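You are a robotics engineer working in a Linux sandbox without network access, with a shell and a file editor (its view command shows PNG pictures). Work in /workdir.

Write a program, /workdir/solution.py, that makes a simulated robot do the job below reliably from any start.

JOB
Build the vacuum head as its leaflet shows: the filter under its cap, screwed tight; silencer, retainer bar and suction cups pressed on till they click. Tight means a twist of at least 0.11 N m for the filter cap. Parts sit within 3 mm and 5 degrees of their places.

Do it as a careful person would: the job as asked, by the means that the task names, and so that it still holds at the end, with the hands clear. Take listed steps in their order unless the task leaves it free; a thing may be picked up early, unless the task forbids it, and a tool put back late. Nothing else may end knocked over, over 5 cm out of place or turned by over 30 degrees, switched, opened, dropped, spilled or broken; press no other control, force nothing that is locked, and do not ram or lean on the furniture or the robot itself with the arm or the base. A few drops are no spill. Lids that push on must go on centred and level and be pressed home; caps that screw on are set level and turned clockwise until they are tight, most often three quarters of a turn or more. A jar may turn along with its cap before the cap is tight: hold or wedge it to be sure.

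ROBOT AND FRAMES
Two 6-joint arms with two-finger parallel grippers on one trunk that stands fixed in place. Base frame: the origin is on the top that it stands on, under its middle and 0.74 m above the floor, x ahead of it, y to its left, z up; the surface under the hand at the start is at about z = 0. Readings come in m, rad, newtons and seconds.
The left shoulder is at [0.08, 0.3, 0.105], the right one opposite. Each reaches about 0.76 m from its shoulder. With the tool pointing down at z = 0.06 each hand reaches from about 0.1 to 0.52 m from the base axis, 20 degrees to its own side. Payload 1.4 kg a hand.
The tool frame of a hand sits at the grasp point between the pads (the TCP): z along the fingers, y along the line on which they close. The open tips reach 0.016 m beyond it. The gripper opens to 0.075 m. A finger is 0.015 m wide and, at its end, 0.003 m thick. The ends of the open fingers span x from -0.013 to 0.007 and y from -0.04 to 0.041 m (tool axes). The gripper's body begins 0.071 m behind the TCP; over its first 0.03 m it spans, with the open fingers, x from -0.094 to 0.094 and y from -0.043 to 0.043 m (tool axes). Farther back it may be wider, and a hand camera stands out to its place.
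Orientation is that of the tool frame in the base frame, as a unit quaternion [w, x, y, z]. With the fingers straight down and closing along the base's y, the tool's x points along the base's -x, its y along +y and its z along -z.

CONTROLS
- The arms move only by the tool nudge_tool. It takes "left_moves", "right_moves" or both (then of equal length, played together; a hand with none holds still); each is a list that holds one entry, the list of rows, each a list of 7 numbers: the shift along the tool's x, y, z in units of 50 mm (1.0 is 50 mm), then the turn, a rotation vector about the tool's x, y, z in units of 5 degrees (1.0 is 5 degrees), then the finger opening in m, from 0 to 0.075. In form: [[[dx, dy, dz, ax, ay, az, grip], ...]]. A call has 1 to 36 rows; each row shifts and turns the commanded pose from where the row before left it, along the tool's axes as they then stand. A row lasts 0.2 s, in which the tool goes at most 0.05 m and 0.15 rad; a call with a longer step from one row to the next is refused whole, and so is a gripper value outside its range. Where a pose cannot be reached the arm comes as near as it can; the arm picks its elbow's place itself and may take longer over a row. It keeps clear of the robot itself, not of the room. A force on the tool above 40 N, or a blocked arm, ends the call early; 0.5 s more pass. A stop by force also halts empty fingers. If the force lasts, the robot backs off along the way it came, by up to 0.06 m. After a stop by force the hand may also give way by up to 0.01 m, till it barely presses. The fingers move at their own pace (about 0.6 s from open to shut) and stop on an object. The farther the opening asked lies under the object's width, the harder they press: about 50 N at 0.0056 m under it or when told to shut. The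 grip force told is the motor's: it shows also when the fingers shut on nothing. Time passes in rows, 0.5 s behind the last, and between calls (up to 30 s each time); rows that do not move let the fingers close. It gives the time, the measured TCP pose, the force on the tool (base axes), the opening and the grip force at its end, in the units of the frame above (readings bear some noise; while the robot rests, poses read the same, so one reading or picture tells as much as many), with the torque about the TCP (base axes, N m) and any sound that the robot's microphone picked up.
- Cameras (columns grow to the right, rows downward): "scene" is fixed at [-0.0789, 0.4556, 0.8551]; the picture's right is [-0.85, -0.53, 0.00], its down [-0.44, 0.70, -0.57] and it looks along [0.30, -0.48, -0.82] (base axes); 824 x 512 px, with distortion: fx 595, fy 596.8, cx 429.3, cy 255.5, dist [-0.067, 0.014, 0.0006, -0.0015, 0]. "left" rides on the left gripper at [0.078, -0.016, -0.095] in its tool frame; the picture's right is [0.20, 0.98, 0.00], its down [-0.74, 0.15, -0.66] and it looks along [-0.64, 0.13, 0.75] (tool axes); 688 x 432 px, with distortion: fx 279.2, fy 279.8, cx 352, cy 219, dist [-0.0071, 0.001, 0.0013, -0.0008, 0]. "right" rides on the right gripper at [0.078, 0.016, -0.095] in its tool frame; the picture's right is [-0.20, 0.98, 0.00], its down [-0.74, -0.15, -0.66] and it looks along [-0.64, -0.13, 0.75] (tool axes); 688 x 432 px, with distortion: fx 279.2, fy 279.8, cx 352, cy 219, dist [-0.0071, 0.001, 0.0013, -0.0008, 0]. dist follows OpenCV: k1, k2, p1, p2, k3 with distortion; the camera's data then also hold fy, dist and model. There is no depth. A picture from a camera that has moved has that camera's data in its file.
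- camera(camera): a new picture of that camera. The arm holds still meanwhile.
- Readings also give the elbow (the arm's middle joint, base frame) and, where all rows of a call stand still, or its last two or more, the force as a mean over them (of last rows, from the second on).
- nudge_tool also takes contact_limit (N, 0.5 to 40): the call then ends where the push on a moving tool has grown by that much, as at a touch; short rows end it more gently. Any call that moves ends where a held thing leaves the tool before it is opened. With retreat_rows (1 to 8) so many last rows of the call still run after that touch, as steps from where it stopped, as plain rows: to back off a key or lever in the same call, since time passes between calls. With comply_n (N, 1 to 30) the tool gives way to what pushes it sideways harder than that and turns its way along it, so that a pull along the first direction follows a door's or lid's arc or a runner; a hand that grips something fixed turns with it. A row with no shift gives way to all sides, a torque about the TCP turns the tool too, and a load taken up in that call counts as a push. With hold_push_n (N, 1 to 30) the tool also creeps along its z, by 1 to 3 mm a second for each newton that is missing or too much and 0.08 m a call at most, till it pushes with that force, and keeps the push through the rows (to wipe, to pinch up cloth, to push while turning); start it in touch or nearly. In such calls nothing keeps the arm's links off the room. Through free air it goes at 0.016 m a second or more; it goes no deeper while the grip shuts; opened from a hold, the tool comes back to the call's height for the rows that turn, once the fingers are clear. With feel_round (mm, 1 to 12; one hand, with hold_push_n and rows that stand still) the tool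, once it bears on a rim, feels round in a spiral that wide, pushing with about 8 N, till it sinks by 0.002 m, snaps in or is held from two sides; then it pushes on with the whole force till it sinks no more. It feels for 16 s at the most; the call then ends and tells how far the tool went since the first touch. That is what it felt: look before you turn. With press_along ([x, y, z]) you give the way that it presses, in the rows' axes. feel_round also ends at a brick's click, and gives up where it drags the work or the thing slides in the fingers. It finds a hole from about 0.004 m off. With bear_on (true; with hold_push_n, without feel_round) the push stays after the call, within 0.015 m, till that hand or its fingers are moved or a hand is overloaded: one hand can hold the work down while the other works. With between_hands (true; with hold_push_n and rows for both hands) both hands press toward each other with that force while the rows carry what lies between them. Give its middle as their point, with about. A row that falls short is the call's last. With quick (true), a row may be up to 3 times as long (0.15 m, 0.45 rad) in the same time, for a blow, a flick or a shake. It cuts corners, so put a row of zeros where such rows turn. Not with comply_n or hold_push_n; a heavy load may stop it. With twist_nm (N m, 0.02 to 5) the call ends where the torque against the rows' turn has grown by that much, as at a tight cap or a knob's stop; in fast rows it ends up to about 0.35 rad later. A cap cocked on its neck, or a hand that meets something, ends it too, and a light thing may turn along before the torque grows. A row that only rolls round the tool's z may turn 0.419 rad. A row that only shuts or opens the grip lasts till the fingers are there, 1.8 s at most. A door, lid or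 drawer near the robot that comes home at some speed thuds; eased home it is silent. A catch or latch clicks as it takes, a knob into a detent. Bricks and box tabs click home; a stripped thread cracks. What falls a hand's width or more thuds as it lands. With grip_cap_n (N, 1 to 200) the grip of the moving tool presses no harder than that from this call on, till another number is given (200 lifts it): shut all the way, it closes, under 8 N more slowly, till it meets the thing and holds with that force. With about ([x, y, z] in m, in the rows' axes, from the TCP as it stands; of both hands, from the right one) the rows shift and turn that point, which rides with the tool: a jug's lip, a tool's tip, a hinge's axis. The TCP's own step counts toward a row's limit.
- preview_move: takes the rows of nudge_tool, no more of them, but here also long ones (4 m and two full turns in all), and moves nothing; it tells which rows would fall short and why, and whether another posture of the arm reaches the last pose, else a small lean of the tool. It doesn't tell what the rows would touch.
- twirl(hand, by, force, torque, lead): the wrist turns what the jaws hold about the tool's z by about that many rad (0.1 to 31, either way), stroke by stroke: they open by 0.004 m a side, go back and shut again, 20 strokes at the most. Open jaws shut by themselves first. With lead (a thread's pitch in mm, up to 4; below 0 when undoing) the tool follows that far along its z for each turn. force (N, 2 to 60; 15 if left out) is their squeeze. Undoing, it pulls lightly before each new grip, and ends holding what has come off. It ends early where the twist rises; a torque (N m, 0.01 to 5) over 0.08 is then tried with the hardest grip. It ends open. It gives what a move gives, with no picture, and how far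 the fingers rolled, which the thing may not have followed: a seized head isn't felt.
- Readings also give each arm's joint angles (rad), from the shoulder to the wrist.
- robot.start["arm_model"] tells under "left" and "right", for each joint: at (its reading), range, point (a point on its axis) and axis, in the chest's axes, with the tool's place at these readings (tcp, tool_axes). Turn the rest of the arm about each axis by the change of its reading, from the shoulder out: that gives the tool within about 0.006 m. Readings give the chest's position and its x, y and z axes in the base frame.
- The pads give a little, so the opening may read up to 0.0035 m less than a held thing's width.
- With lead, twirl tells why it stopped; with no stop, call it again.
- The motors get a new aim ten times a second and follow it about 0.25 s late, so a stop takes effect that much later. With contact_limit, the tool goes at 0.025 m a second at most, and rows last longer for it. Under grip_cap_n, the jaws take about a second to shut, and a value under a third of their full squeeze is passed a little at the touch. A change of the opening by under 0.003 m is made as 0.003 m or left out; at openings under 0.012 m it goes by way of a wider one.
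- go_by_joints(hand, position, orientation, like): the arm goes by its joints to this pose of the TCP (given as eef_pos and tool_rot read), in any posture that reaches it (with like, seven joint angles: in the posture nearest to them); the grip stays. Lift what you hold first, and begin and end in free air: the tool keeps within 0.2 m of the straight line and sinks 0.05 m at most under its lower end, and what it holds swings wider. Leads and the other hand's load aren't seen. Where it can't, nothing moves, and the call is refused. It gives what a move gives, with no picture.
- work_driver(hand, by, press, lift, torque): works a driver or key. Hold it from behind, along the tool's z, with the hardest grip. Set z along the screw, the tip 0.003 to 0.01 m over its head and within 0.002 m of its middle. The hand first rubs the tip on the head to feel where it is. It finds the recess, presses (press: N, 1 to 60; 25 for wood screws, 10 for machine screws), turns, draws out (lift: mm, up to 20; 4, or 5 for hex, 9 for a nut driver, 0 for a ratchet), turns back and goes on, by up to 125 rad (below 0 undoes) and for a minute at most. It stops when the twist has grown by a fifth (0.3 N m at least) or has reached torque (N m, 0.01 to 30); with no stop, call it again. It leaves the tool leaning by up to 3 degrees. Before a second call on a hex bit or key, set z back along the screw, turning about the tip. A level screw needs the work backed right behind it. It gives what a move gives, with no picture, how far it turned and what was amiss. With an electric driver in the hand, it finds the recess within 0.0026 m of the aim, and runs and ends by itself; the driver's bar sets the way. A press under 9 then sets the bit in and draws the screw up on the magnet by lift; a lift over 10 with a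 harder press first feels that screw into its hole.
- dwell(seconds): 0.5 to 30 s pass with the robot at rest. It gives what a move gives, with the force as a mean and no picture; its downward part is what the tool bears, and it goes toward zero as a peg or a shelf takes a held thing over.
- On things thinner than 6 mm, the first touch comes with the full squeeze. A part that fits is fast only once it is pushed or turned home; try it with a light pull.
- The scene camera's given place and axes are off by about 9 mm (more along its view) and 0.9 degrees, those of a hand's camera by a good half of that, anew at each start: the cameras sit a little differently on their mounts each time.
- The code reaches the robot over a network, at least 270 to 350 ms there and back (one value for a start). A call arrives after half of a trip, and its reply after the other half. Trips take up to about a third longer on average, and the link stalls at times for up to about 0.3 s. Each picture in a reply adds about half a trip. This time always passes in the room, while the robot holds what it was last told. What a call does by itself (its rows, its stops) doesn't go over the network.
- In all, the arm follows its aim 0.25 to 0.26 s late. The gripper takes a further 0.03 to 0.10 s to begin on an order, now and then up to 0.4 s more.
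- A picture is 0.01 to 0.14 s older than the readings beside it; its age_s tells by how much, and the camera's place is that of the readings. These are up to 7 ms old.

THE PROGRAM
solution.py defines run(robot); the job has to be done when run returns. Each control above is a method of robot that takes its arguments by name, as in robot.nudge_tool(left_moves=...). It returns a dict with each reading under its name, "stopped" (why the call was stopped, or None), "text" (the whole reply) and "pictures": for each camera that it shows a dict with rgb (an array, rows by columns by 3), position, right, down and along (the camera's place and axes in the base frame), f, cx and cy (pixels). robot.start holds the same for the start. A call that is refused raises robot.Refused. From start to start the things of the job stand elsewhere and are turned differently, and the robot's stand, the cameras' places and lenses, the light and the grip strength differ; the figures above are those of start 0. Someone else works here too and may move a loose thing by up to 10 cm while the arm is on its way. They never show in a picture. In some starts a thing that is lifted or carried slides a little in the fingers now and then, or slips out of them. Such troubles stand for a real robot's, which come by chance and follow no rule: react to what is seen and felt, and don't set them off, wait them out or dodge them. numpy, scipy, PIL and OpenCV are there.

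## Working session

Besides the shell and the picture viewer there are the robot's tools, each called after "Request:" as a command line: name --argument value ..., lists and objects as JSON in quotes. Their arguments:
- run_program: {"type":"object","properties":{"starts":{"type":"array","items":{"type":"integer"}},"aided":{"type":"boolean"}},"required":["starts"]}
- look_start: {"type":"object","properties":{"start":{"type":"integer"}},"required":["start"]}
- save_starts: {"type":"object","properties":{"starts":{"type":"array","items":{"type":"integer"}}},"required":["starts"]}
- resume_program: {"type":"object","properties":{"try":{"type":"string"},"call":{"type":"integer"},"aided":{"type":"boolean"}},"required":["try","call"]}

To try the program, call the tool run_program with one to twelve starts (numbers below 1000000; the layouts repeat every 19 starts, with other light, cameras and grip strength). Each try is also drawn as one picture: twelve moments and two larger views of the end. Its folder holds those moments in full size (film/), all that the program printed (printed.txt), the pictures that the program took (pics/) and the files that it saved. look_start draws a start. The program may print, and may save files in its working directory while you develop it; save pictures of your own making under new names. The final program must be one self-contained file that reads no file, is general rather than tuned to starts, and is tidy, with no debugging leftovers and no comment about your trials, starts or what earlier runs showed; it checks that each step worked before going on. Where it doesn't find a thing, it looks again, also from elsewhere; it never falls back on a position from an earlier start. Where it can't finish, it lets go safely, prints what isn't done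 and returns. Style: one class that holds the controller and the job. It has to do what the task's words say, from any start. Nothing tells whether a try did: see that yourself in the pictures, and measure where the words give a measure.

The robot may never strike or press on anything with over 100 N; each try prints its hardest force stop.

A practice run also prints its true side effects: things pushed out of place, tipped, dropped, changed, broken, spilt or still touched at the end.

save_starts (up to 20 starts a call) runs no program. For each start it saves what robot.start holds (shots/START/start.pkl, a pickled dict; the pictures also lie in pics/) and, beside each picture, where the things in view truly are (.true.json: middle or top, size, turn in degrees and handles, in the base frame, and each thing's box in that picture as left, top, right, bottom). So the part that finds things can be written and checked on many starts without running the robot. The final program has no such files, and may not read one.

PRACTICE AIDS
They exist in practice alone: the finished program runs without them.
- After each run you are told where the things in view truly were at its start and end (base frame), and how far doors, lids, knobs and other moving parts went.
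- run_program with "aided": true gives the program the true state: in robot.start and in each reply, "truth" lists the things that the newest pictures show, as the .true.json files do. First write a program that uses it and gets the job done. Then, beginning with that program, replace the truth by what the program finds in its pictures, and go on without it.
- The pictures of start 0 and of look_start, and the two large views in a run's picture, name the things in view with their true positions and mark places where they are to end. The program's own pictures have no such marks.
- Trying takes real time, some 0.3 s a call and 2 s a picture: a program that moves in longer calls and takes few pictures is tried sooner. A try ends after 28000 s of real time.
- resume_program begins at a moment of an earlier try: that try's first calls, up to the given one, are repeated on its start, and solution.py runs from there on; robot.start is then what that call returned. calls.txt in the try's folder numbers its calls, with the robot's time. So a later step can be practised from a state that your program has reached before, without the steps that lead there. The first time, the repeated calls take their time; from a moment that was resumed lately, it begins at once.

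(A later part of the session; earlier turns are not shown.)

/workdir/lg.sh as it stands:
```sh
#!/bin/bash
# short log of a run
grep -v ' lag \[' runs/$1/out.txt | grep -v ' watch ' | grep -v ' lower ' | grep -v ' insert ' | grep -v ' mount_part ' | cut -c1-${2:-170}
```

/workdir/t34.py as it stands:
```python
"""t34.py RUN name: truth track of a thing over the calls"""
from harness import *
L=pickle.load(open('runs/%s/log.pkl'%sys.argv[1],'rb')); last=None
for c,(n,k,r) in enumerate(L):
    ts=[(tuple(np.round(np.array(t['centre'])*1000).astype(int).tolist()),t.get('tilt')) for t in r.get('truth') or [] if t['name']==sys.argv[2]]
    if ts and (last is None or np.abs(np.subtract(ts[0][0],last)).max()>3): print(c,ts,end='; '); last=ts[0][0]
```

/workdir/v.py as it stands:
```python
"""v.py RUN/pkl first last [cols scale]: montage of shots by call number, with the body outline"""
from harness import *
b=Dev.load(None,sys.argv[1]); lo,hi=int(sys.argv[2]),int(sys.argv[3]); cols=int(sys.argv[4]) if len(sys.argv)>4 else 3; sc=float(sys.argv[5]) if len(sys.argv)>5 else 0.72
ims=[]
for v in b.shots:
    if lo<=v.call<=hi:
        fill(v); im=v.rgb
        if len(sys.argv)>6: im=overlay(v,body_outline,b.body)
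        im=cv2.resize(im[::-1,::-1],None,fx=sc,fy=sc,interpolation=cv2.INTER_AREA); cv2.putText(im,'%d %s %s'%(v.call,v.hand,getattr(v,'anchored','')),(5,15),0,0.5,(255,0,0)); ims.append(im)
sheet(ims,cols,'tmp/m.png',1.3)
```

Request:
run_program --starts '[14,15,18,3,5,7,0,1,4]' --aided true

```text
start 14: the program ran to its end; ended at 1489 s after 791 calls; force stops 0; side effects: none; picture: runs/032_start14/film.png
truly, at the start (base frame, m): vacuum head body middle [0.36, -0.068, 0.039], turned 10.0 degrees; cup stem middle [0.38, 0.188, 0.027], turned 30.0 degrees; cup stem middle [0.325, 0.253, 0.035], turned -146.0 degrees; cup stem middle [0.274, 0.269, 0.027], turned -7.0 degrees; air filter middle [0.375, -0.405, 0.017], turned 145.0 degrees; retainer bar middle [0.337, 0.154, 0.02], turned -93.0 degrees; suction cup middle [0.351, -0.345, 0.02], turned 89.0 degrees; suction cup middle [0.318, -0.203, 0.012], turned -89.0 degrees; suction cup middle [0.279, -0.278, 0.02], turned 27.0 degrees; suction cup middle [0.287, -0.442, 0.012], turned 57.0 degrees; filter cap middle [0.27, -0.375, 0.025], turned 55.0 degrees; silencer middle [0.399, -0.188, 0.01], turned -159.0 degrees; cup board middle [0.29, -0.32, 0.01], turned -90.0 degrees; yellow t-shirt middle [0.315, 0.419, 0.011], its own corners (two of the hem, then the upper outer ends) [[0.435, 0.443, 0.013], [0.433, 0.378, 0.009], [0.347, 0.349, 0.009], [0.348, 0.492, 0.011]], the middle of its top edge [0.44, 0.422, 0.008], 27% lying open; stem board middle [0.302, 0.156, 0.013], turned -93.0 degrees; backup pack leaflet middle [0.621, 0.352, 0.133], turned -90.0 degrees
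truly, at the end (base frame, m): vacuum head body middle [0.36, -0.068, 0.039], turned 10.0 degrees; cup stem middle [0.38, -0.096, 0.076], turned 40.0 degrees; cup stem middle [0.407, -0.091, 0.076], turned -134.0 degrees; cup stem middle [0.352, -0.101, 0.076], turned 71.0 degrees; cup stem middle [0.325, -0.105, 0.076], turned 53.0 degrees; retainer bar middle [0.366, -0.099, 0.075], turned 10.0 degrees; suction cup middle [0.352, -0.101, 0.107], turned 100.0 degrees; suction cup middle [0.407, -0.091, 0.107], turned 176.0 degrees; suction cup middle [0.38, -0.096, 0.107], turned -81.0 degrees; suction cup middle [0.325, -0.105, 0.107], turned 68.0 degrees; filter cap middle [0.319, -0.044, 0.086], turned 98.0 degrees; silencer middle [0.394, -0.03, 0.077], turned -137.0 degrees; yellow t-shirt middle [0.315, 0.419, 0.011], its own corners (two of the hem, then the upper outer ends) [[0.435, 0.443, 0.013], [0.433, 0.378, 0.009], [0.347, 0.349, 0.009], [0.348, 0.492, 0.011]], the middle of its top edge [0.44, 0.422, 0.008], 27% lying open; cup board middle [0.29, -0.32, 0.01], turned -90.0 degrees; teal t-shirt middle [0.365, -0.581, 0.011], its own corners (two of the hem, then the upper outer ends) [[0.485, -0.557, 0.013], [0.483, -0.622, 0.009], [0.397, -0.651, 0.009], [0.398, -0.508, 0.011]], the middle of its top edge [0.49, -0.578, 0.008], 28% lying open; stem board middle [0.302, 0.156, 0.013], turned -93.0 degrees
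filter cap: it is no longer there
The vacuum head is built.

start 15: the program ran to its end; ended at 1236 s after 631 calls; force stops 0; side effects: none; picture: runs/032_start15/film.png
truly, at the start (base frame, m): vacuum head body middle [0.206, 0.128, 0.039], turned 88.0 degrees; cup stem middle [0.293, 0.245, 0.027], turned -165.0 degrees; cup stem middle [0.303, 0.466, 0.027], turned -93.0 degrees; cup stem middle [0.221, 0.253, 0.027], turned 71.0 degrees; air filter middle [0.25, -0.065, 0.025], turned -163.0 degrees; retainer bar middle [0.275, 0.36, 0.02], turned -90.0 degrees; suction cup middle [0.127, -0.003, 0.012], turned -127.0 degrees; suction cup middle [0.246, -0.024, 0.02], turned 139.0 degrees; suction cup middle [0.304, 0.0, 0.012], turned 151.0 degrees; suction cup middle [0.332, -0.153, 0.012], turned -50.0 degrees; filter cap middle [0.236, -0.146, 0.025], turned -177.0 degrees; silencer middle [0.272, -0.184, 0.032], turned 90.0 degrees; teal t-shirt middle [0.315, -0.381, 0.011], its own corners (two of the hem, then the upper outer ends) [[0.435, -0.357, 0.013], [0.433, -0.422, 0.009], [0.347, -0.451, 0.009], [0.348, -0.308, 0.011]], the middle of its top edge [0.44, -0.378, 0.008], 28% lying open; box leaflet middle [0.571, -0.312, 0.133], turned -90.0 degrees; stem board middle [0.24, 0.36, 0.013], turned -90.0 degrees; vacuum head leaflet middle [0.571, 0.12, 0.133], turned -90.0 degrees
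truly, at the end (base frame, m): vacuum head body middle [0.206, 0.128, 0.039], turned 88.0 degrees; cup stem middle [0.237, 0.113, 0.076], turned 0.0 degrees; cup stem middle [0.235, 0.085, 0.076], turned 58.0 degrees; cup stem middle [0.237, 0.14, 0.076], turned -170.0 degrees; cup stem middle [0.239, 0.169, 0.076], turned -140.0 degrees; retainer bar middle [0.237, 0.127, 0.075], turned -92.0 degrees; suction cup middle [0.239, 0.169, 0.107], turned 34.0 degrees; suction cup middle [0.235, 0.085, 0.107], turned 136.0 degrees; suction cup middle [0.237, 0.113, 0.107], turned 151.0 degrees; suction cup middle [0.237, 0.14, 0.107], turned -155.0 degrees; filter cap middle [0.174, 0.093, 0.086], turned -39.0 degrees; silencer middle [0.177, 0.169, 0.077], turned -31.0 degrees; stem board middle [0.24, 0.36, 0.013], turned -90.0 degrees; teal t-shirt middle [0.315, -0.381, 0.011], its own corners (two of the hem, then the upper outer ends) [[0.435, -0.357, 0.013], [0.433, -0.422, 0.009], [0.347, -0.451, 0.009], [0.348, -0.308, 0.011]], the middle of its top edge [0.44, -0.378, 0.008], 28% lying open; yellow t-shirt middle [0.265, 0.619, 0.011], its own corners (two of the hem, then the upper outer ends) [[0.385, 0.643, 0.013], [0.383, 0.578, 0.009], [0.297, 0.549, 0.009], [0.298, 0.692, 0.011]], the middle of its top edge [0.39, 0.622, 0.008], 27% lying open; cup board middle [0.24, -0.12, 0.01], turned -90.0 degrees
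The vacuum head is built.

start 18: the program ran to its end; ended at 2046 s after 1111 calls; force stops 0; side effects: none; picture: runs/032_start18/film.png
truly, at the start (base frame, m): vacuum head body middle [0.172, 0.01, 0.039], turned -173.0 degrees; cup stem middle [0.276, 0.306, 0.027], turned -84.0 degrees; cup stem middle [0.192, 0.164, 0.035], turned -145.0 degrees; cup stem middle [0.143, 0.111, 0.008], turned 177.0 degrees; air filter middle [0.202, -0.097, 0.009], turned 0.0 degrees; retainer bar middle [0.225, 0.26, 0.02], turned -90.0 degrees; suction cup middle [0.223, -0.246, 0.02], turned 115.0 degrees; suction cup middle [0.236, -0.335, 0.012], turned -77.0 degrees; suction cup middle [0.122, -0.111, 0.012], turned -139.0 degrees; suction cup middle [0.177, -0.268, 0.02], turned -80.0 degrees; filter cap middle [0.411, -0.195, 0.017], turned -2.0 degrees; silencer middle [0.203, -0.197, 0.018], turned -162.0 degrees; box leaflet middle [0.521, -0.412, 0.133], turned -90.0 degrees; backup pack leaflet middle [0.521, 0.452, 0.133], turned -90.0 degrees; stem board middle [0.19, 0.26, 0.013], turned -90.0 degrees; teal t-shirt middle [0.265, -0.481, 0.011], its own corners (two of the hem, then the upper outer ends) [[0.385, -0.457, 0.013], [0.383, -0.522, 0.009], [0.297, -0.551, 0.009], [0.298, -0.408, 0.011]], the middle of its top edge [0.39, -0.478, 0.008], 28% lying open
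truly, at the end (base frame, m): vacuum head body middle [0.172, 0.011, 0.039], turned -173.0 degrees; cup stem middle [0.183, 0.043, 0.076], turned 106.0 degrees; cup stem middle [0.21, 0.047, 0.076], turned 179.0 degrees; cup stem middle [0.127, 0.036, 0.076], turned -159.0 degrees; cup stem middle [0.155, 0.04, 0.076], turned -129.0 degrees; retainer bar middle [0.168, 0.041, 0.075], turned -173.0 degrees; suction cup middle [0.21, 0.047, 0.107], turned 79.0 degrees; suction cup middle [0.127, 0.036, 0.107], turned -98.0 degrees; suction cup middle [0.182, 0.043, 0.107], turned -55.0 degrees; suction cup middle [0.155, 0.04, 0.107], turned -47.0 degrees; filter cap middle [0.212, -0.016, 0.086], turned -5.0 degrees; silencer middle [0.136, -0.025, 0.077], turned -57.0 degrees; teal t-shirt middle [0.265, -0.481, 0.011], its own corners (two of the hem, then the upper outer ends) [[0.385, -0.457, 0.013], [0.383, -0.522, 0.009], [0.297, -0.551, 0.009], [0.298, -0.408, 0.011]], the middle of its top edge [0.39, -0.478, 0.008], 28% lying open; yellow t-shirt middle [0.215, 0.519, 0.011], its own corners (two of the hem, then the upper outer ends) [[0.335, 0.543, 0.013], [0.333, 0.478, 0.009], [0.247, 0.449, 0.009], [0.248, 0.592, 0.011]], the middle of its top edge [0.34, 0.522, 0.008], 27% lying open; stem board middle [0.19, 0.26, 0.013], turned -90.0 degrees; cup board middle [0.19, -0.22, 0.01], turned -90.0 degrees
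filter cap: the fingers did not get hold of it
stem: the way is blocked
suction cup: it does not show in its place
suction cup: it slipped out of the fingers
The vacuum head is built.

start 3: the program ran to its end; ended at 1649 s after 843 calls; force stops 0; side effects: none; picture: runs/032_start3/film.png
truly, at the start (base frame, m): vacuum head body middle [0.263, 0.135, 0.039], turned 173.0 degrees; cup stem middle [0.328, 0.248, 0.027], turned 167.0 degrees; cup stem middle [0.309, 0.476, 0.027], turned 147.0 degrees; cup stem middle [0.337, 0.327, 0.008], turned 115.0 degrees; cup stem middle [0.242, 0.264, 0.035], turned -29.0 degrees; air filter middle [0.209, -0.156, 0.025], turned -80.0 degrees; retainer bar middle [0.25, 0.355, 0.02], turned -89.0 degrees; suction cup middle [0.271, -0.032, 0.02], turned 28.0 degrees; suction cup middle [0.271, -0.098, 0.02], turned -3.0 degrees; suction cup middle [0.301, -0.142, 0.02], turned 125.0 degrees; suction cup middle [0.149, -0.027, 0.012], turned -75.0 degrees; filter cap middle [0.354, -0.198, 0.017], turned 26.0 degrees; silencer middle [0.346, -0.086, 0.01], turned 20.0 degrees; teal t-shirt middle [0.315, -0.381, 0.011], its own corners (two of the hem, then the upper outer ends) [[0.435, -0.357, 0.013], [0.433, -0.422, 0.009], [0.347, -0.451, 0.009], [0.348, -0.308, 0.011]], the middle of its top edge [0.44, -0.378, 0.008], 28% lying open; box leaflet middle [0.571, -0.312, 0.133], turned -90.0 degrees; stem board middle [0.215, 0.355, 0.013], turned -89.0 degrees
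truly, at the end (base frame, m): vacuum head body middle [0.263, 0.135, 0.039], turned 173.0 degrees; cup stem middle [0.309, 0.161, 0.076], turned 159.0 degrees; cup stem middle [0.253, 0.168, 0.076], turned -12.0 degrees; cup stem middle [0.226, 0.171, 0.076], turned -157.0 degrees; cup stem middle [0.281, 0.165, 0.076], turned -156.0 degrees; retainer bar middle [0.267, 0.166, 0.075], turned 173.0 degrees; suction cup middle [0.309, 0.161, 0.107], turned 20.0 degrees; suction cup middle [0.281, 0.165, 0.107], turned 95.0 degrees; suction cup middle [0.226, 0.171, 0.107], turned 178.0 degrees; suction cup middle [0.253, 0.168, 0.107], turned 112.0 degrees; filter cap middle [0.295, 0.1, 0.086], turned 62.0 degrees; silencer middle [0.22, 0.109, 0.077], turned 40.0 degrees; stem board middle [0.215, 0.355, 0.013], turned -89.0 degrees; teal t-shirt middle [0.315, -0.381, 0.011], its own corners (two of the hem, then the upper outer ends) [[0.435, -0.357, 0.013], [0.433, -0.422, 0.009], [0.347, -0.451, 0.009], [0.348, -0.308, 0.011]], the middle of its top edge [0.44, -0.378, 0.008], 28% lying open; yellow t-shirt middle [0.265, 0.619, 0.011], its own corners (two of the hem, then the upper outer ends) [[0.385, 0.643, 0.013], [0.383, 0.578, 0.009], [0.297, 0.549, 0.009], [0.298, 0.692, 0.011]], the middle of its top edge [0.39, 0.622, 0.008], 27% lying open; cup board middle [0.24, -0.12, 0.01], turned -90.0 degrees
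silencer: the way is blocked
silencer: the way is blocked
silencer: the way is blocked
The vacuum head is built.

start 5: the program ran to its end; ended at 1431 s after 769 calls; force stops 0; side effects: none; picture: runs/032_start5/film.png
truly, at the start (base frame, m): vacuum head body middle [0.314, 0.12, 0.039], turned -84.0 degrees; cup stem middle [0.329, 0.478, 0.027], turned 21.0 degrees; cup stem middle [0.216, 0.241, 0.027], turned 99.0 degrees; cup stem middle [0.326, 0.24, 0.027], turned 88.0 degrees; cup stem middle [0.323, 0.389, 0.025], turned 91.0 degrees; air filter middle [0.28, -0.031, 0.025], turned -116.0 degrees; retainer bar middle [0.345, 0.364, 0.02], turned -99.0 degrees; suction cup middle [0.337, -0.002, 0.012], turned -58.0 degrees; suction cup middle [0.207, -0.006, 0.012], turned 44.0 degrees; suction cup middle [0.38, -0.049, 0.012], turned 168.0 degrees; suction cup middle [0.279, -0.147, 0.02], turned 1.0 degrees; filter cap middle [0.353, -0.253, 0.016], turned -66.0 degrees; silencer middle [0.279, -0.275, 0.01], turned 84.0 degrees; teal t-shirt middle [0.365, -0.381, 0.011], its own corners (two of the hem, then the upper outer ends) [[0.485, -0.357, 0.013], [0.483, -0.422, 0.009], [0.397, -0.451, 0.009], [0.398, -0.308, 0.011]], the middle of its top edge [0.49, -0.378, 0.008], 28% lying open; stem board middle [0.309, 0.368, 0.013], turned -97.0 degrees; box leaflet middle [0.621, -0.312, 0.133], turned -90.0 degrees
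truly, at the end (base frame, m): vacuum head body middle [0.314, 0.12, 0.039], turned -84.0 degrees; cup stem middle [0.285, 0.103, 0.076], turned -34.0 degrees; cup stem middle [0.282, 0.131, 0.076], turned 17.0 degrees; cup stem middle [0.279, 0.158, 0.076], turned 5.0 degrees; cup stem middle [0.288, 0.075, 0.076], turned 17.0 degrees; retainer bar middle [0.283, 0.116, 0.075], turned 97.0 degrees; suction cup middle [0.285, 0.103, 0.107], turned -65.0 degrees; suction cup middle [0.282, 0.131, 0.107], turned -23.0 degrees; suction cup middle [0.278, 0.158, 0.107], turned 86.0 degrees; suction cup middle [0.288, 0.075, 0.107], turned -52.0 degrees; filter cap middle [0.341, 0.159, 0.086], turned 84.0 degrees; silencer middle [0.349, 0.083, 0.077], turned 126.0 degrees; stem board middle [0.309, 0.368, 0.013], turned -97.0 degrees; teal t-shirt middle [0.365, -0.381, 0.011], its own corners (two of the hem, then the upper outer ends) [[0.485, -0.357, 0.013], [0.483, -0.422, 0.009], [0.397, -0.451, 0.009], [0.398, -0.308, 0.011]], the middle of its top edge [0.49, -0.378, 0.008], 27% lying open; yellow t-shirt middle [0.315, 0.619, 0.011], its own corners (two of the hem, then the upper outer ends) [[0.435, 0.643, 0.013], [0.433, 0.578, 0.009], [0.347, 0.549, 0.009], [0.348, 0.692, 0.011]], the middle of its top edge [0.44, 0.622, 0.008], 27% lying open; cup board middle [0.29, -0.12, 0.01], turned -90.0 degrees
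filter: it is no longer there
The vacuum head is built.

start 7: the program ran to its end; ended at 1365 s after 719 calls; force stops 0; side effects: none; picture: runs/032_start7/film.png
truly, at the start (base frame, m): vacuum head body middle [0.266, -0.074, 0.039], turned -96.0 degrees; cup stem middle [0.365, 0.104, 0.027], turned 26.0 degrees; cup stem middle [0.21, 0.056, 0.027], turned -76.0 degrees; cup stem middle [0.28, 0.173, 0.035], turned -50.0 degrees; air filter middle [0.256, -0.201, 0.017], turned 20.0 degrees; retainer bar middle [0.314, 0.167, 0.02], turned -86.0 degrees; suction cup middle [0.302, -0.199, 0.012], turned -56.0 degrees; suction cup middle [0.372, -0.41, 0.012], turned -94.0 degrees; suction cup middle [0.314, -0.328, 0.02], turned 8.0 degrees; suction cup middle [0.257, -0.28, 0.02], turned -39.0 degrees; filter cap middle [0.395, -0.331, 0.021], turned 10.0 degrees; silencer middle [0.347, -0.262, 0.018], turned -176.0 degrees; cup board middle [0.29, -0.32, 0.01], turned -90.0 degrees; yellow t-shirt middle [0.315, 0.419, 0.011], its own corners (two of the hem, then the upper outer ends) [[0.435, 0.443, 0.013], [0.433, 0.378, 0.009], [0.347, 0.349, 0.009], [0.348, 0.492, 0.011]], the middle of its top edge [0.44, 0.422, 0.008], 27% lying open; stem board middle [0.279, 0.165, 0.013], turned -86.0 degrees; backup pack leaflet middle [0.621, 0.352, 0.133], turned -90.0 degrees
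truly, at the end (base frame, m): vacuum head body middle [0.266, -0.074, 0.039], turned -96.0 degrees; cup stem middle [0.237, -0.057, 0.076], turned -68.0 degrees; cup stem middle [0.24, -0.029, 0.076], turned -172.0 degrees; cup stem middle [0.234, -0.085, 0.076], turned -61.0 degrees; cup stem middle [0.231, -0.112, 0.076], turned -25.0 degrees; retainer bar middle [0.235, -0.071, 0.075], turned -96.0 degrees; suction cup middle [0.234, -0.085, 0.107], turned 89.0 degrees; suction cup middle [0.231, -0.113, 0.107], turned -11.0 degrees; suction cup middle [0.24, -0.029, 0.107], turned 32.0 degrees; suction cup middle [0.237, -0.057, 0.107], turned 91.0 degrees; filter cap middle [0.301, -0.042, 0.086], turned 148.0 degrees; silencer middle [0.293, -0.117, 0.077], turned -8.0 degrees; yellow t-shirt middle [0.315, 0.419, 0.011], its own corners (two of the hem, then the upper outer ends) [[0.435, 0.443, 0.013], [0.433, 0.378, 0.009], [0.347, 0.349, 0.009], [0.348, 0.492, 0.011]], the middle of its top edge [0.44, 0.422, 0.008], 27% lying open; cup board middle [0.29, -0.32, 0.01], turned -90.0 degrees; teal t-shirt middle [0.365, -0.581, 0.011], its own corners (two of the hem, then the upper outer ends) [[0.485, -0.557, 0.013], [0.483, -0.622, 0.009], [0.397, -0.651, 0.009], [0.398, -0.508, 0.011]], the middle of its top edge [0.49, -0.578, 0.008], 28% lying open; stem board middle [0.279, 0.165, 0.013], turned -86.0 degrees
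The vacuum head is built.

start 0: the program ran to its end; ended at 1697 s after 885 calls; force stops 0; side effects: none; picture: runs/032_start0/film.png
truly, at the start (base frame, m): vacuum head body middle [0.314, 0.008, 0.039], turned -6.0 degrees; cup stem middle [0.156, 0.168, 0.027], turned -162.0 degrees; cup stem middle [0.264, 0.373, 0.027], turned -146.0 degrees; cup stem middle [0.209, 0.141, 0.027], turned 53.0 degrees; air filter middle [0.166, -0.107, 0.017], turned 59.0 degrees; retainer bar middle [0.275, 0.26, 0.02], turned -90.0 degrees; suction cup middle [0.246, -0.334, 0.012], turned 97.0 degrees; suction cup middle [0.293, -0.102, 0.012], turned -73.0 degrees; suction cup middle [0.221, -0.22, 0.02], turned -141.0 degrees; suction cup middle [0.274, -0.203, 0.02], turned 91.0 degrees; filter cap middle [0.321, -0.252, 0.022], turned -3.0 degrees; silencer middle [0.354, -0.19, 0.01], turned -161.0 degrees; stem board middle [0.24, 0.26, 0.013], turned -90.0 degrees; box leaflet middle [0.571, -0.412, 0.133], turned -90.0 degrees; cup board middle [0.24, -0.22, 0.01], turned -90.0 degrees; backup pack leaflet middle [0.571, 0.452, 0.133], turned -90.0 degrees
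truly, at the end (base frame, m): vacuum head body middle [0.314, 0.008, 0.039], turned -6.0 degrees; cup stem middle [0.325, -0.024, 0.076], turned -121.0 degrees; cup stem middle [0.353, -0.027, 0.076], turned 14.0 degrees; cup stem middle [0.297, -0.022, 0.076], turned -179.0 degrees; cup stem middle [0.269, -0.018, 0.076], turned -66.0 degrees; retainer bar middle [0.311, -0.023, 0.075], turned -6.0 degrees; suction cup middle [0.325, -0.024, 0.107], turned 20.0 degrees; suction cup middle [0.352, -0.027, 0.107], turned -16.0 degrees; suction cup middle [0.297, -0.022, 0.107], turned 120.0 degrees; suction cup middle [0.269, -0.018, 0.107], turned -123.0 degrees; filter cap middle [0.282, 0.042, 0.086], turned -68.0 degrees; silencer middle [0.357, 0.034, 0.077], turned 41.0 degrees; yellow t-shirt middle [0.265, 0.519, 0.011], its own corners (two of the hem, then the upper outer ends) [[0.385, 0.543, 0.013], [0.383, 0.478, 0.009], [0.297, 0.449, 0.009], [0.298, 0.592, 0.011]], the middle of its top edge [0.39, 0.522, 0.008], 27% lying open; teal t-shirt middle [0.315, -0.481, 0.011], its own corners (two of the hem, then the upper outer ends) [[0.435, -0.457, 0.013], [0.433, -0.522, 0.009], [0.347, -0.551, 0.009], [0.348, -0.408, 0.011]], the middle of its top edge [0.44, -0.478, 0.008], 28% lying open; stem board middle [0.24, 0.26, 0.013], turned -90.0 degrees; cup board middle [0.24, -0.22, 0.01], turned -90.0 degrees
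stem: it slipped out of the fingers
stem: the fingers did not get hold of it
suction cup: it is no longer there
The vacuum head is built.

start 1: the program ran to its end; ended at 1375 s after 687 calls; force stops 0; side effects: none; picture: runs/032_start1/film.png
truly, at the start (base frame, m): vacuum head body middle [0.33, 0.077, 0.039], turned 88.0 degrees; cup stem middle [0.291, 0.451, 0.008], turned -12.0 degrees; cup stem middle [0.411, 0.381, 0.008], turned 68.0 degrees; cup stem middle [0.376, 0.229, 0.027], turned -148.0 degrees; cup stem middle [0.284, 0.26, 0.035], turned -145.0 degrees; air filter middle [0.336, -0.07, 0.025], turned 27.0 degrees; retainer bar middle [0.325, 0.31, 0.02], turned -90.0 degrees; suction cup middle [0.306, -0.129, 0.02], turned -74.0 degrees; suction cup middle [0.298, -0.187, 0.02], turned -32.0 degrees; suction cup middle [0.382, -0.26, 0.012], turned -137.0 degrees; filter cap middle [0.351, -0.124, 0.025], turned -163.0 degrees; silencer middle [0.304, -0.028, 0.01], turned 45.0 degrees; stem board middle [0.29, 0.31, 0.013], turned -90.0 degrees; teal t-shirt middle [0.365, -0.431, 0.011], its own corners (two of the hem, then the upper outer ends) [[0.485, -0.407, 0.013], [0.483, -0.472, 0.009], [0.397, -0.501, 0.009], [0.398, -0.358, 0.011]], the middle of its top edge [0.49, -0.428, 0.008], 28% lying open; cup board middle [0.287, -0.169, 0.01], turned -90.0 degrees; box leaflet middle [0.621, -0.362, 0.133], turned -90.0 degrees
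truly, at the end (base frame, m): vacuum head body middle [0.33, 0.077, 0.039], turned 88.0 degrees; cup stem middle [0.363, 0.118, 0.076], turned 103.0 degrees; cup stem middle [0.362, 0.089, 0.076], turned -137.0 degrees; cup stem middle [0.36, 0.034, 0.076], turned 90.0 degrees; cup stem middle [0.361, 0.062, 0.076], turned -89.0 degrees; retainer bar middle [0.361, 0.076, 0.075], turned -92.0 degrees; suction cup middle [0.36, 0.034, 0.107], turned 14.0 degrees; suction cup middle [0.361, 0.062, 0.107], turned -63.0 degrees; suction cup middle [0.362, 0.089, 0.107], turned -122.0 degrees; suction cup middle [0.363, 0.118, 0.107], turned -54.0 degrees; filter cap middle [0.298, 0.042, 0.086], turned -152.0 degrees; silencer middle [0.301, 0.118, 0.077], turned -78.0 degrees; stem board middle [0.29, 0.31, 0.013], turned -90.0 degrees; teal t-shirt middle [0.365, -0.431, 0.011], its own corners (two of the hem, then the upper outer ends) [[0.485, -0.407, 0.013], [0.483, -0.472, 0.009], [0.397, -0.501, 0.009], [0.398, -0.358, 0.011]], the middle of its top edge [0.49, -0.428, 0.008], 28% lying open; yellow t-shirt middle [0.315, 0.569, 0.011], its own corners (two of the hem, then the upper outer ends) [[0.435, 0.593, 0.013], [0.433, 0.528, 0.009], [0.347, 0.499, 0.009], [0.348, 0.642, 0.011]], the middle of its top edge [0.44, 0.572, 0.008], 28% lying open; cup board middle [0.287, -0.169, 0.01], turned -90.0 degrees
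The vacuum head is built.

start 4: the program ran to its end; ended at 1519 s after 820 calls; force stops 0; side effects: none; picture: runs/032_start4/film.png
truly, at the start (base frame, m): vacuum head body middle [0.305, 0.037, 0.039], turned 135.0 degrees; cup stem middle [0.366, 0.278, 0.027], turned -96.0 degrees; cup stem middle [0.257, 0.298, 0.037], turned 90.0 degrees; cup stem middle [0.257, 0.25, 0.037], turned 90.0 degrees; cup stem middle [0.257, 0.202, 0.037], turned 90.0 degrees; air filter middle [0.356, -0.335, 0.017], turned -51.0 degrees; retainer bar middle [0.32, 0.274, 0.02], turned -90.0 degrees; suction cup middle [0.296, -0.195, 0.02], turned 96.0 degrees; suction cup middle [0.225, -0.102, 0.012], turned 32.0 degrees; suction cup middle [0.306, -0.334, 0.012], turned -98.0 degrees; suction cup middle [0.264, -0.309, 0.02], turned -92.0 degrees; filter cap middle [0.341, -0.197, 0.025], turned 160.0 degrees; silencer middle [0.305, -0.085, 0.01], turned -86.0 degrees; stem board middle [0.285, 0.274, 0.013], turned -90.0 degrees; cup board middle [0.29, -0.22, 0.01], turned -90.0 degrees; teal t-shirt middle [0.365, -0.481, 0.011], its own corners (two of the hem, then the upper outer ends) [[0.485, -0.457, 0.013], [0.483, -0.522, 0.009], [0.397, -0.551, 0.009], [0.398, -0.408, 0.011]], the middle of its top edge [0.49, -0.478, 0.008], 28% lying open
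truly, at the end (base frame, m): vacuum head body middle [0.305, 0.037, 0.039], turned 135.0 degrees; cup stem middle [0.297, 0.089, 0.076], turned -115.0 degrees; cup stem middle [0.337, 0.049, 0.076], turned -2.0 degrees; cup stem middle [0.317, 0.069, 0.076], turned 72.0 degrees; cup stem middle [0.356, 0.029, 0.076], turned 163.0 degrees; retainer bar middle [0.327, 0.059, 0.075], turned -45.0 degrees; suction cup middle [0.317, 0.069, 0.107], turned 92.0 degrees; suction cup middle [0.337, 0.049, 0.107], turned 90.0 degrees; suction cup middle [0.356, 0.029, 0.107], turned -163.0 degrees; suction cup middle [0.297, 0.089, 0.107], turned -48.0 degrees; filter cap middle [0.308, -0.011, 0.086], turned 176.0 degrees; silencer middle [0.255, 0.043, 0.077], turned -64.0 degrees; yellow t-shirt middle [0.315, 0.519, 0.011], its own corners (two of the hem, then the upper outer ends) [[0.435, 0.543, 0.013], [0.433, 0.478, 0.009], [0.347, 0.449, 0.009], [0.348, 0.592, 0.011]], the middle of its top edge [0.44, 0.522, 0.008], 27% lying open; teal t-shirt middle [0.365, -0.481, 0.011], its own corners (two of the hem, then the upper outer ends) [[0.485, -0.457, 0.013], [0.483, -0.522, 0.009], [0.397, -0.551, 0.009], [0.398, -0.408, 0.011]], the middle of its top edge [0.49, -0.478, 0.008], 28% lying open; stem board middle [0.285, 0.274, 0.013], turned -90.0 degrees; cup board middle [0.29, -0.22, 0.01], turned -90.0 degrees
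The vacuum head is built.
```

```bash
cd /workdir; ./lg.sh 032_start18 150 | awk '/=== step 0/,0' | grep -v '^ *lined' | grep -v 'seat offset 0.00' | grep -v 'seat offset -0.00' | head -150
```

```text
=== step 0 filter call 2
  #2 t3 cpu1 survey
    #72 t103 cpu2 find_body L22
    map 2 2 bar cap cup cup cup cup tem tem tem tem cer ter
  #101 t170 cpu50 pick filter left T[ 0 10 12] 0.0180 0.0120
    take left True w 16.8 of 18.0 N 16.7 err [-0.6 -0.6 -0.2] tilt 2 h 20 q0.99/70
  #109 t212 cpu50 hand_over filter filter
    held 2 [False, False] d [ 0.8 -0.2 -1. ] ang 3.4 q0.90/110 at [-147.3   20.6   81.4] true [-147.5   21.1   81. ] tilt 40
    take right True w 16.8 of 18.0 N 15.2 err [-0.6  0.2 -0.8] tilt 48 h 100 q0.87/45
      -> 0.0004
=== step 1 filter cap call 146
  #146 t280 cpu60 pick filter cap right T[-4 -7 20] 0.0410 0.0120
    #154 !! [] stopped in row 4 (right hand): the force on the tool changed by as much as was asked; the commanded pose now lies on the row's line, as
    take right False w 52.5 of 41.0 N 0.0 err [  0.2  -0.2 -51.7] tilt 11 h 25 q0.94/80
    SETBACK the fingers did not get hold of it
  SETBACK the fingers did not get hold of it
  #156 t304 cpu60 survey
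    #168 no travel left T[307  -8 170]
    #168 no travel left T[307  -8 155]
    #168 no travel left T[307  -8 140]
    #168 no travel left T[250  27 168]
    #168 no travel left T[250  27 153]
    #168 no travel left T[250  27 138]
    #201 no travel right T[250 -27 168]
    #201 no travel right T[250 -27 153]
    #201 no travel right T[250 -27 138]
    #219 t400 cpu62 find_body L19
    map 2 2 bar cap cup cup cup cup tem tem tem tem cer
  #219 t400 cpu83 pick filter cap right T[ 5 10 20] 0.0410 0.0120
    take right True w 40.5 of 41.0 N 21.5 err [ 0.1  0.3 -1.2] tilt 15 h 28 q0.93/81
  #227 t436 cpu84 hand_over filter cap filter cap
    held 2 [False, False] d [2.9 0.2 0.6] ang 0.1 q0.78/96 at [-175.   -64.9  125.3] true [-175.1  -64.1  125. ] tilt 44
    take left True w 32.4 of 33.2 N 18.5 err [-0.5  0.3 -1.4] tilt 44 h 132 q1.00/31
    held 2 [True, True] d [-0.   0.1  3.8] ang 0.5 q0.90/112 at [-35.8  30.7 128.1] true [-35.7  29.6 128. ] tilt 1
      -> 0.0070
      -> 0.0069
      -> 0.0072
      -> 0.0067
      -> -0.0002
  #350 t625 cpu96 screw_on filter cap
    #389 !! [] stopped in row 17 (left hand): the torque grew by the amount asked; the commanded pose is now the measured one
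    #394 !! [] stopped in row 3 (left hand): the torque grew by the amount asked; the commanded pose is now the measured one
=== step 2 silencer call 403
  #403 t776 cpu100 pick silencer right T[ 0 -9 39] 0.0194 0.0120
    take right True w 18.6 of 19.4 N 32.8 err [ 0.2  0.2 -0.2] tilt 28 h 29 q1.00/55
    held 2 [True, True] d [-0.5 -0.3  2. ] ang 3.0 q0.82/97 at [41.5 30.1 98.4] true [41.  30.2 98. ] tilt 2
      -> 0.0090
      -> 0.0089
      -> -0.0003
  #461 t868 cpu105 push silencer
    #466 !! ['heard: snap'] None
=== step 3 stem call 471
  #471 t879 cpu108 pick stem left T[-1 -1 39] 0.0120 0.0120
    take left True w 10.8 of 12.0 N 29.2 err [ 0.1 -0.5 -0.3] tilt 2 h 47 q0.98/60
      -> -0.0008
=== step 4 stem call 508
  #508 t944 cpu116 pick stem left T[ 0 -1 39] 0.0120 0.0120
    take left True w 10.8 of 12.0 N 29.6 err [-0.5 -0.5 -0.4] tilt 3 h 39 q1.00/61
    held 2 [True, True] d [ 2.2 -0.1 -1.1] ang 0.7 q0.80/92 at [-13.8 -33.7 104.1] true [-14.1 -32.5 103. ] tilt 2
      -> -0.0004
=== step 5 stem call 545
  #545 t1014 cpu126 pick stem left T[ 0 -1 39] 0.0120 0.0120
    #545 no travel right T[ 220 -420  170]
    take left True w 10.8 of 12.0 N 30.1 err [ 0.3 -0.2  0.5] tilt 2 h 39 q0.95/60
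    held 2 [True, True] d [ 0.5 -0.4 -2. ] ang 1.4 q0.78/79 at [ 14.6 -31.5 105.1] true [ 14.3 -31.  104. ] tilt 2
      -> 0.0156
      -> 0.0155
      -> 0.0002
=== step 6 stem call 601
  #601 t1111 cpu141 pick stem right T[  0 -10   4] 0.0098 0.0120
    #604 no travel right T[135 128  60]
    #604 no travel right T[135 128  60]
    SETBACK the way is blocked
  SETBACK the way is blocked
  #604 t1121 cpu143 pick stem left T[  0 -10  -1] 0.0098 0.0120
    take left True w 8.7 of 9.8 N 38.8 err [ 0.3  0.  -0.2] tilt 8 h 20 q0.82/90
  #614 t1142 cpu144 hand_over stem stem
    held 2 [False, False] d [ 1.4 -0.1  0.4] ang 3.1 q0.78/87 at [-165.4   74.3   97.3] true [-165.1   74.7   98. ] tilt 55
    take right True w 10.8 of 12.0 N 28.6 err [-1.2  0.3  0.6] tilt 71 h 102 q0.82/68
    held 2 [True, True] d [ 1.6  0.  -1.7] ang 3.0 q0.88/111 at [ 44.6 -30.9 103.9] true [ 44.6 -30.7 103. ] tilt 4
      -> -0.0006
=== step 7 retainer bar call 649
  #649 t1210 cpu153 pick retainer bar left T[ 2  0 18] 0.0320 0.0120
    #649 no travel right T[ 220 -420  170]
    take left True w 31.5 of 32.0 N 44.1 err [-0.3 -1.   0.1] tilt 15 h 33 q1.00/134
      -> 0.0000
  #691 t1288 cpu161 push retainer bar
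    #698 !! ['heard: snap'] None
=== step 8 suction cup call 703
  #703 t1301 cpu164 pick suction cup right T[-1 -2 24] 0.0208 0.0120
    take right True w 14.7 of 20.8 N 15.6 err [-0.1  0.1 -0.3] tilt 15 h 33 q1.00/50
    held 2 [True, True] d [-0.1  0.   1.7] ang 0.4 q0.95/60 at [-39.  -31.  125.8] true [-39.  -30.5 126. ] tilt 0
      -> -0.0001
  #729 t1351 cpu169 push suction cup
    #736 !! ['heard: snap'] None
=== step 9 suction cup call 741
  #741 t1364 cpu171 pick suction cup left T[ 0  1 28] 0.0208 0.0120
    take left True w 14.4 of 20.8 N 15.1 err [-0.4  0.3 -0.9] tilt 1 h 28 q0.95/41
    held 2 [True, True] d [-0.3 -0.1  1.4] ang 1.2 q0.86/70 at [-13.  -30.7 126.4] true [-12.8 -30.7 126. ] tilt 0
      -> -0.0002
  #767 t1416 cpu176 push suction cup
    #774 !! ['heard: snap'] None
=== step 10 suction cup call 779
  #779 t1429 cpu178 pick suction cup left T[-2  6 26] 0.0208 0.0120
    take left True w 14.7 of 20.8 N 13.6 err [0.5 0.9 1. ] tilt 30 h 35 q1.00/61
    held 2 [True, True] d [-2.3 -0.4 -0.7] ang 0.0 q0.92/74 at [ 13.2 -30.1 128.9] true [ 13.5 -29.9 129. ] tilt 0
      -> 0.0003
  #814 t1491 cpu183 push suction cup
    #821 !! ['heard: snap'] None
=== step 11 suction cup call 826
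  #826 t1504 cpu186 pick suction cup right T[ 0 -1 28] 0.0208 0.0120
    take right True w 14.4 of 20.8 N 15.3 err [-0.8  0.6  0.1] tilt 1 h 29 q0.98/42
    held 2 [True, True] d [ 2.3 -0.1 -0.3] ang 0.8 q0.83/77 at [ 45.8 -33.7 125.9] true [ 46.3 -32.9 126. ] tilt 1
      -> 0.0008
  #852 t1561 cpu191 push suction cup
  seat offset None [True, True] q ['q0.01/100', 'q0.07/104'] true [ 14.3 -31.  107. ] tilt 4
  seat offset None [True, True] q ['q0.05/104', 'q0.04/104'] true [ 14.3 -31.  107. ] tilt 4
  SETBACK it does not show in its place
  #880 t1596 cpu194 survey
    #913 no travel left T[240 449 170]
    #913 no travel left T[240 449 155]
    #913 no travel left T[240 449 140]
    #946 no travel right T[ 240 -449  170]
    #946 no travel right T[ 240 -449  155]
    #946 no travel right T[ 240 -449  140]
    #946 t1697 cpu196 find_body L20
    map 2 2 cup
  #946 t1697 cpu254 pick suction cup left T[  0 -10  10] 0.0162 0.0120
    take left True w 14.1 of 16.2 N 15.7 err [-0.6  0.9  0.8] tilt 15 h 20 q1.00/54
  #956 t1748 cpu255 hand_over suction cup suction cup
    held 2 [False, False] d [ 0.5 -1.2 -0.2] ang 0.2 q0.13/91 at [-145.1    3.8  129.4] true [-144.6    3.7  130. ] tilt 21
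    take right True w 23.7 of 20.8 N 16.0 err [-0.2  0.7  0.3] tilt 76 h 133 q0.64/39
    #972 LOST right
    SETBACK it slipped out of the fingers
  SETBACK it slipped out of the fingers
  #972 t1793 cpu262 survey
    #1020 no travel right T[329  11 171]
    #1029 no travel right T[ 330 -146  171]
    #1044 t1899 cpu263 find_body L22
    map 2 2 cup
  #1044 t1899 cpu288 pick suction cup left T[ 0 10 17] 0.0208 0.0120
    take left True w 14.4 of 20.8 N 15.2 err [-1.7 -0.6 -0.4] tilt 30 h 20 q0.90/62
    #1054 no travel left T[117  46 132]
    #1061 anchor right True q0.76/143 [-1.7  2.4 -1.2]
    held 2 [True, True] d [ 2.  0. -0.] ang 0.5 q0.84/79 at [ 43.8 -31.5 123.6] true [ 43.6 -30.5 124. ] tilt 2
    #1064 anchor right True q0.79/144 [-1.8  2.4 -1.2]
    #1067 anchor right True q0.76/145 [-2.   2.1 -1.2]
      -> 0.0008
  #1070 t1978 cpu294 push suction cup
  #1082 anchor right True q0.78/144 [-1.7  2.1 -1.3]
```

```bash
cd /workdir; ./lg.sh 032_start3 170 | awk '/=== step 2/,/=== step 3/'; echo; ./lg.sh 032_start0 170 | grep -B12 -A22 LOST
```

```text
=== step 2 silencer call 359
  #359 t706 cpu82 pick silencer left T[ 0 -9 39] 0.0194 0.0120
    take left True w 18.4 of 19.4 N 33.7 err [-0.9  1.1 -0.1] tilt 28 h 20 q1.00/66
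    #369 no travel left T[202 108 116]
    #369 no travel left T[202 108 116]
    SETBACK the way is blocked
  SETBACK the way is blocked
    #369 no travel left T[202 108 116]
    #369 no travel left T[202 108 116]
    SETBACK the way is blocked
  SETBACK the way is blocked
    #369 no travel left T[202 108 116]
    #369 no travel left T[202 108 116]
    SETBACK the way is blocked
  SETBACK the way is blocked
#369 t731 cpu96 set_down silencer
  #372 !! [] stopped in row 10 (left hand): the force on the tool changed by as much as was asked; the commanded pose now lies on the row's line, as far along as the tool
  #374 t754 cpu96 survey
    #387 no travel left T[256  33 174]
    #387 no travel left T[256  33 159]
    #387 no travel left T[256  33 144]
    #420 no travel right T[256 -33 174]
    #420 no travel right T[256 -33 159]
    #420 no travel right T[256 -33 144]
    #438 t855 cpu97 find_body L20
    map 2 2 bar cup cup cup cup tem tem tem tem cer
  #438 t855 cpu118 pick silencer right T[  0 -10  35] 0.0194 0.0120
    take right True w 18.4 of 19.4 N 32.7 err [-0.5  0.5 -0.3] tilt 16 h 21 q0.89/79
    held 2 [True, True] d [ 2.6 -0.4  1.7] ang 1.2 q0.35/118 at [41.6 30.3 95.9] true [41.6 30.3 96. ] tilt 1
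    lined 4 [True, True] q0.71/115 miss [ 0.4 -0.6 -0. ] at [39.4 31.8 91.4] true [39.4 32.  91. ] tilt 2
      -> 0.0005
  #470 t933 cpu123 push silencer
    #475 !! ['heard: snap'] None
  seat offset -0.0003 [True, True] q ['q0.73/110', 'q0.48/122', 'q0.37/132'] true [39.5 31.  77. ] tilt 0
=== step 3 stem call 480

=== step 4 stem call 318
  #318 t651 cpu89 pick stem left T[-1 -1 39] 0.0120 0.0120
    take left True w 10.7 of 12.0 N 30.6 err [ 0.4  0.1 -0.3] tilt 2 h 38 q0.95/61
    held 2 [True, True] d [ 1.6  0.  -0.5] ang 1.2 q0.15/131 at [-14.9 -31.6 103.8] true [-14.8 -31.7 104. ] tilt 2
    lined 3 [True, True] q0.18/137 miss [-0.3  0.3  0. ] at [-14.5 -30.9  95.5] true [-14.9 -30.7  95. ] tilt 0
      -> -0.0008
  seat offset 0.0002 [True, True] q ['q0.89/127', 'q0.45/135', 'q0.42/137'] true [-13.9 -30.6  76. ] tilt 0
=== step 5 stem call 355
  #355 t720 cpu98 pick stem left T[ 0  2 39] 0.0120 0.0120
    take left True w 10.7 of 12.0 N 30.0 err [ 0.4 -0.4 -0.6] tilt 14 h 39 q0.90/84
    #367 !! [] stopped in row 4 (left hand): the held thing left the tool; the commanded pose is now the measured one
    #367 no travel left T[315 -20 116]
    #367 LOST left
    SETBACK it slipped out of the fingers
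  SETBACK it slipped out of the fingers
  #368 t749 cpu101 survey
    #378 no travel left T[312 -11 171]
    #378 no travel left T[312 -11 156]
    #378 no travel left T[312 -11 141]
    #396 no travel left T[225 446 175]
    #396 no travel left T[225 446 160]
    #396 no travel left T[225 446 145]
    #408 no travel right T[312  11 171]
    #408 no travel right T[312  11 156]
    #408 no travel right T[312  11 141]
    #426 no travel right T[ 225 -446  175]
    #426 no travel right T[ 225 -446  160]
    #426 no travel right T[ 225 -446  145]
    #426 t838 cpu101 find_body L18
    map 2 2 bar cup cup cup cup tem tem
  #426 t838 cpu119 pick stem left T[ 3  2 38] 0.0120 0.0120
    take left True w 10.7 of 12.0 N 30.7 err [ 0.1 -0.3 -0.3] tilt 15 h 38 q0.97/90
    lined 2 [True, True] q0.91/102 miss [ 0.   0.4 -0.9] at [ 14.1 -30.9  94.5] true [ 14.4 -31.7  94. ] tilt 2
      -> -0.0008
  seat offset -0.0001 [True, True] q ['q0.89/144', 'q0.88/144', 'q0.28/151'] true [ 14.4 -31.7  76. ] tilt 0
```

```bash
cd /workdir; awk '/=== step 11/,0' runs/032_start18/out.txt | cut -c1-210 | awk 'NR<45 || /#10[5-9]/ || /#11/ || /lined/ || /seat off/'; python3 t34.py 032_start18 'vacuum head body'
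```

```text
=== step 11 suction cup call 826
#826 t1504 cpu183 mount_part suction cup
  #826 t1504 cpu186 pick suction cup right T[ 0 -1 28] 0.0208 0.0120
    take right True w 14.4 of 20.8 N 15.3 err [-0.8  0.6  0.1] tilt 1 h 29 q0.98/42
  #836 t1530 cpu187 insert suction cup suction cup T[123  39 123]
    #839 t1540 cpu189 watch left suction cup L3
    held 2 [True, True] d [ 2.3 -0.1 -0.3] ang 0.8 q0.83/77 at [ 45.8 -33.7 125.9] true [ 46.3 -32.9 126. ] tilt 1
    lined 2 [True, True] q0.86/78 miss [ 0.5 -0.2  0.9] at [ 41.5 -30.7 119.9] true [ 41.6 -30.3 120. ] tilt 2
    #849 t1555 cpu191 lower right 0.0080
      #850 lag [-0.4 -0.5 -0.6] z 132.2 F [0.1 0.4 0.2] Tz 0.0 w 0.0198
      #851 lag [-0.7  0.   0.2] z 130.1 F [0.  0.2 0.4] Tz 0.01 w 0.0198
      #852 lag [-0.7 -0.   1.6] z 128.4 F [0.6 0.2 4.9] Tz 0.02 w 0.0198
      -> 0.0008
  #852 t1561 cpu191 push suction cup
    #853 lag [-1.  -0.1  1.2] z 128.1 F [0.4 0.5 4.4] Tz 0.0 w 0.0195
    #855 lag [-3.9  3.1  4.9] z 127.3 F [-0.2 -0.3  8.8] Tz 0.0 w 0.0195
    #857 lag [-4.9  5.   7. ] z 126.6 F [-1.1 -0.4 13.3] Tz 0.0 w 0.0195
    #859 lag [-8.1  7.   9.1] z 125.8 F [-1.3 -0.9 16.9] Tz 0.01 w 0.0195
    #861 lag [-10.    9.1  11.1] z 125.0 F [-2.1 -1.3 21.1] Tz 0.01 w 0.0195
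    #863 lag [-12.2  11.   12.2] z 123.6 F [-2.5 -1.1 21.9] Tz 0.03 w 0.0195
    #865 lag [-14.5  12.4  12.4] z 121.1 F [-3.2 -0.4 23.3] Tz 0.0 w 0.0195
    #867 lag [-16.6  14.5  13.6] z 119.8 F [-3.8  0.7 24.2] Tz -0.02 w 0.0195
    #869 lag [-19.1  16.5  14.9] z 118.7 F [-5.5  0.1 28. ] Tz 0.01 w 0.0195
    #870 lag [-1.9  0.4  0.7] z 127.5 F [ 0.2 -0.1  2.2] Tz 0.0 w 0.0195
  seat offset None [True, True] q ['q0.01/100', 'q0.07/104'] true [ 14.3 -31.  107. ] tilt 4
  #874 t1584 cpu191 watch left suction cup L1
  #876 t1592 cpu193 watch right suction cup L1
  seat offset None [True, True] q ['q0.05/104', 'q0.04/104'] true [ 14.3 -31.  107. ] tilt 4
  SETBACK it does not show in its place
#880 t1596 cpu194 mount_part suction cup
  #880 t1596 cpu194 survey
    #913 no travel left T[240 449 170]
    #913 no travel left T[240 449 155]
    #913 no travel left T[240 449 140]
    #946 no travel right T[ 240 -449  170]
    #946 no travel right T[ 240 -449  155]
    #946 no travel right T[ 240 -449  140]
    #946 t1697 cpu196 find_body L20
    map 2 2 cup
  #946 t1697 cpu254 pick suction cup left T[  0 -10  10] 0.0162 0.0120
    take left True w 14.1 of 16.2 N 15.7 err [-0.6  0.9  0.8] tilt 15 h 20 q1.00/54
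  #956 t1748 cpu255 hand_over suction cup suction cup
    held 2 [False, False] d [ 0.5 -1.2 -0.2] ang 0.2 q0.13/91 at [-145.1    3.8  129.4] true [-144.6    3.7  130. ] tilt 21
    take right True w 23.7 of 20.8 N 16.0 err [-0.2  0.7  0.3] tilt 76 h 133 q0.64/39
  #1054 t1948 cpu288 insert suction cup suction cup T[117  46 113]
    #1054 no travel left T[117  46 132]
    #1057 t1958 cpu292 watch right suction cup L3
    #1061 anchor right True q0.76/143 [-1.7  2.4 -1.2]
    #1064 anchor right True q0.79/144 [-1.8  2.4 -1.2]
    #1067 anchor right True q0.76/145 [-2.   2.1 -1.2]
    lined 2 [True, True] q0.86/76 miss [-0.1 -0.3  0.8] at [ 42.1 -30.6 119.8] true [ 41.6 -30.3 120. ] tilt 2
    #1067 t1971 cpu294 lower left 0.0079
      #1068 lag [ 1.   0.5 -0.5] z 123.0 F [-0.2 -0.2  0.2] Tz -0.02 w 0.0195
      #1069 lag [ 0.5 -0.5  0.5] z 121.0 F [ 0.1 -0.2  1.6] Tz -0.01 w 0.0195
      #1070 lag [ 1.2 -1.2  2.9] z 120.5 F [-1.4  3.1  4.6] Tz 0.02 w 0.0195
  #1070 t1978 cpu294 push suction cup
    #1071 lag [ 0.9 -1.3  2.8] z 120.3 F [-1.1  3.1  4.8] Tz -0.01 w 0.0195
    #1073 lag [  1.7 -16.7  16.8] z 115.2 F [-0.9 -0.6  8.1] Tz 0.0 w 0.0195
    #1075 lag [  2.9 -27.3  25.4] z 112.1 F [-0.  -1.6  8.9] Tz -0.02 w 0.0195
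    #1077 lag [  2.9 -39.8  34. ] z 110.0 F [ 0.4 -3.5 13.4] Tz -0.05 w 0.0195
    #1078 lag [1.3 0.3 0.5] z 118.0 F [-0.1  1.1 -0.5] Tz 0.02 w 0.0195
  #1082 anchor right True q0.78/144 [-1.7  2.1 -1.3]
  seat offset 0.0028 [True, True] q ['q0.93/128', 'q0.93/127'] true [ 41.6 -30.3 111. ] tilt 0
  #1082 t1990 cpu295 regrip suction cup
  #1091 t2013 cpu297 push suction cup
    #1092 lag [ 0.6 -0.1  0.5] z 119.3 F [ 0.  -0.1  0.2] Tz 0.01 w 0.0198
    #1094 lag [-2.5 -4.   3.3] z 118.4 F [ 0.4 -0.3  8.2] Tz 0.01 w 0.0198
    #1096 lag [-4.8 -6.1  5.3] z 117.9 F [ 0.1  0.1 10.2] Tz -0.01 w 0.0198
    #1098 lag [-6.1 -8.5  6.8] z 117.1 F [-0.8 -0.8 12.5] Tz -0.02 w 0.0198
    #1100 !! ['heard: snap'] None
    #1100 lag [ -8.2 -10.6   6.5] z 114.6 F [-1.6 -1.4 11.7] Tz 0.02 w 0.0198
    #1101 lag [ 0.7 -0.4 -0.1] z 115.6 F [-0.2  1.5 -1.2] Tz -0.04 w 0.0198
  #1103 t2027 cpu297 watch right suction cup L1
  seat offset -0.0002 [True, True] q ['q0.95/116', 'q0.36/121'] true [ 41.6 -30.3 107. ] tilt 0
0 [((172, 10, 39), 0)]; 
```

```bash
cd /workdir; export OMP_NUM_THREADS=1; cat t35.py; python3 v.py 032_start18/end 846 873 2 1.0
```

```text
"""t35.py RUN/pkl calls...: crops round the TCP of the holder (first view's hand), zoomed"""
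from harness import *
b=Dev.load(None,sys.argv[1]); lo,hi=int(sys.argv[2]),int(sys.argv[3]); half=float(sys.argv[4]) if len(sys.argv)>4 else 0.045
vs=[fill(v) for v in b.shots if lo<=v.call<=hi]; ims=[]
for v in vs:
    if v.hand==vs[0].hand: p=(v.tool@shift(z=0.012))[:3,3]
    im=crop(v,p,half,330); cv2.putText(im,'%d %s %s'%(v.call,v.hand,getattr(v,'anchored','')),(5,15),0,0.5,(255,0,0)); ims.append(im)
sheet(ims,4,'tmp/m.png',1.4)
```

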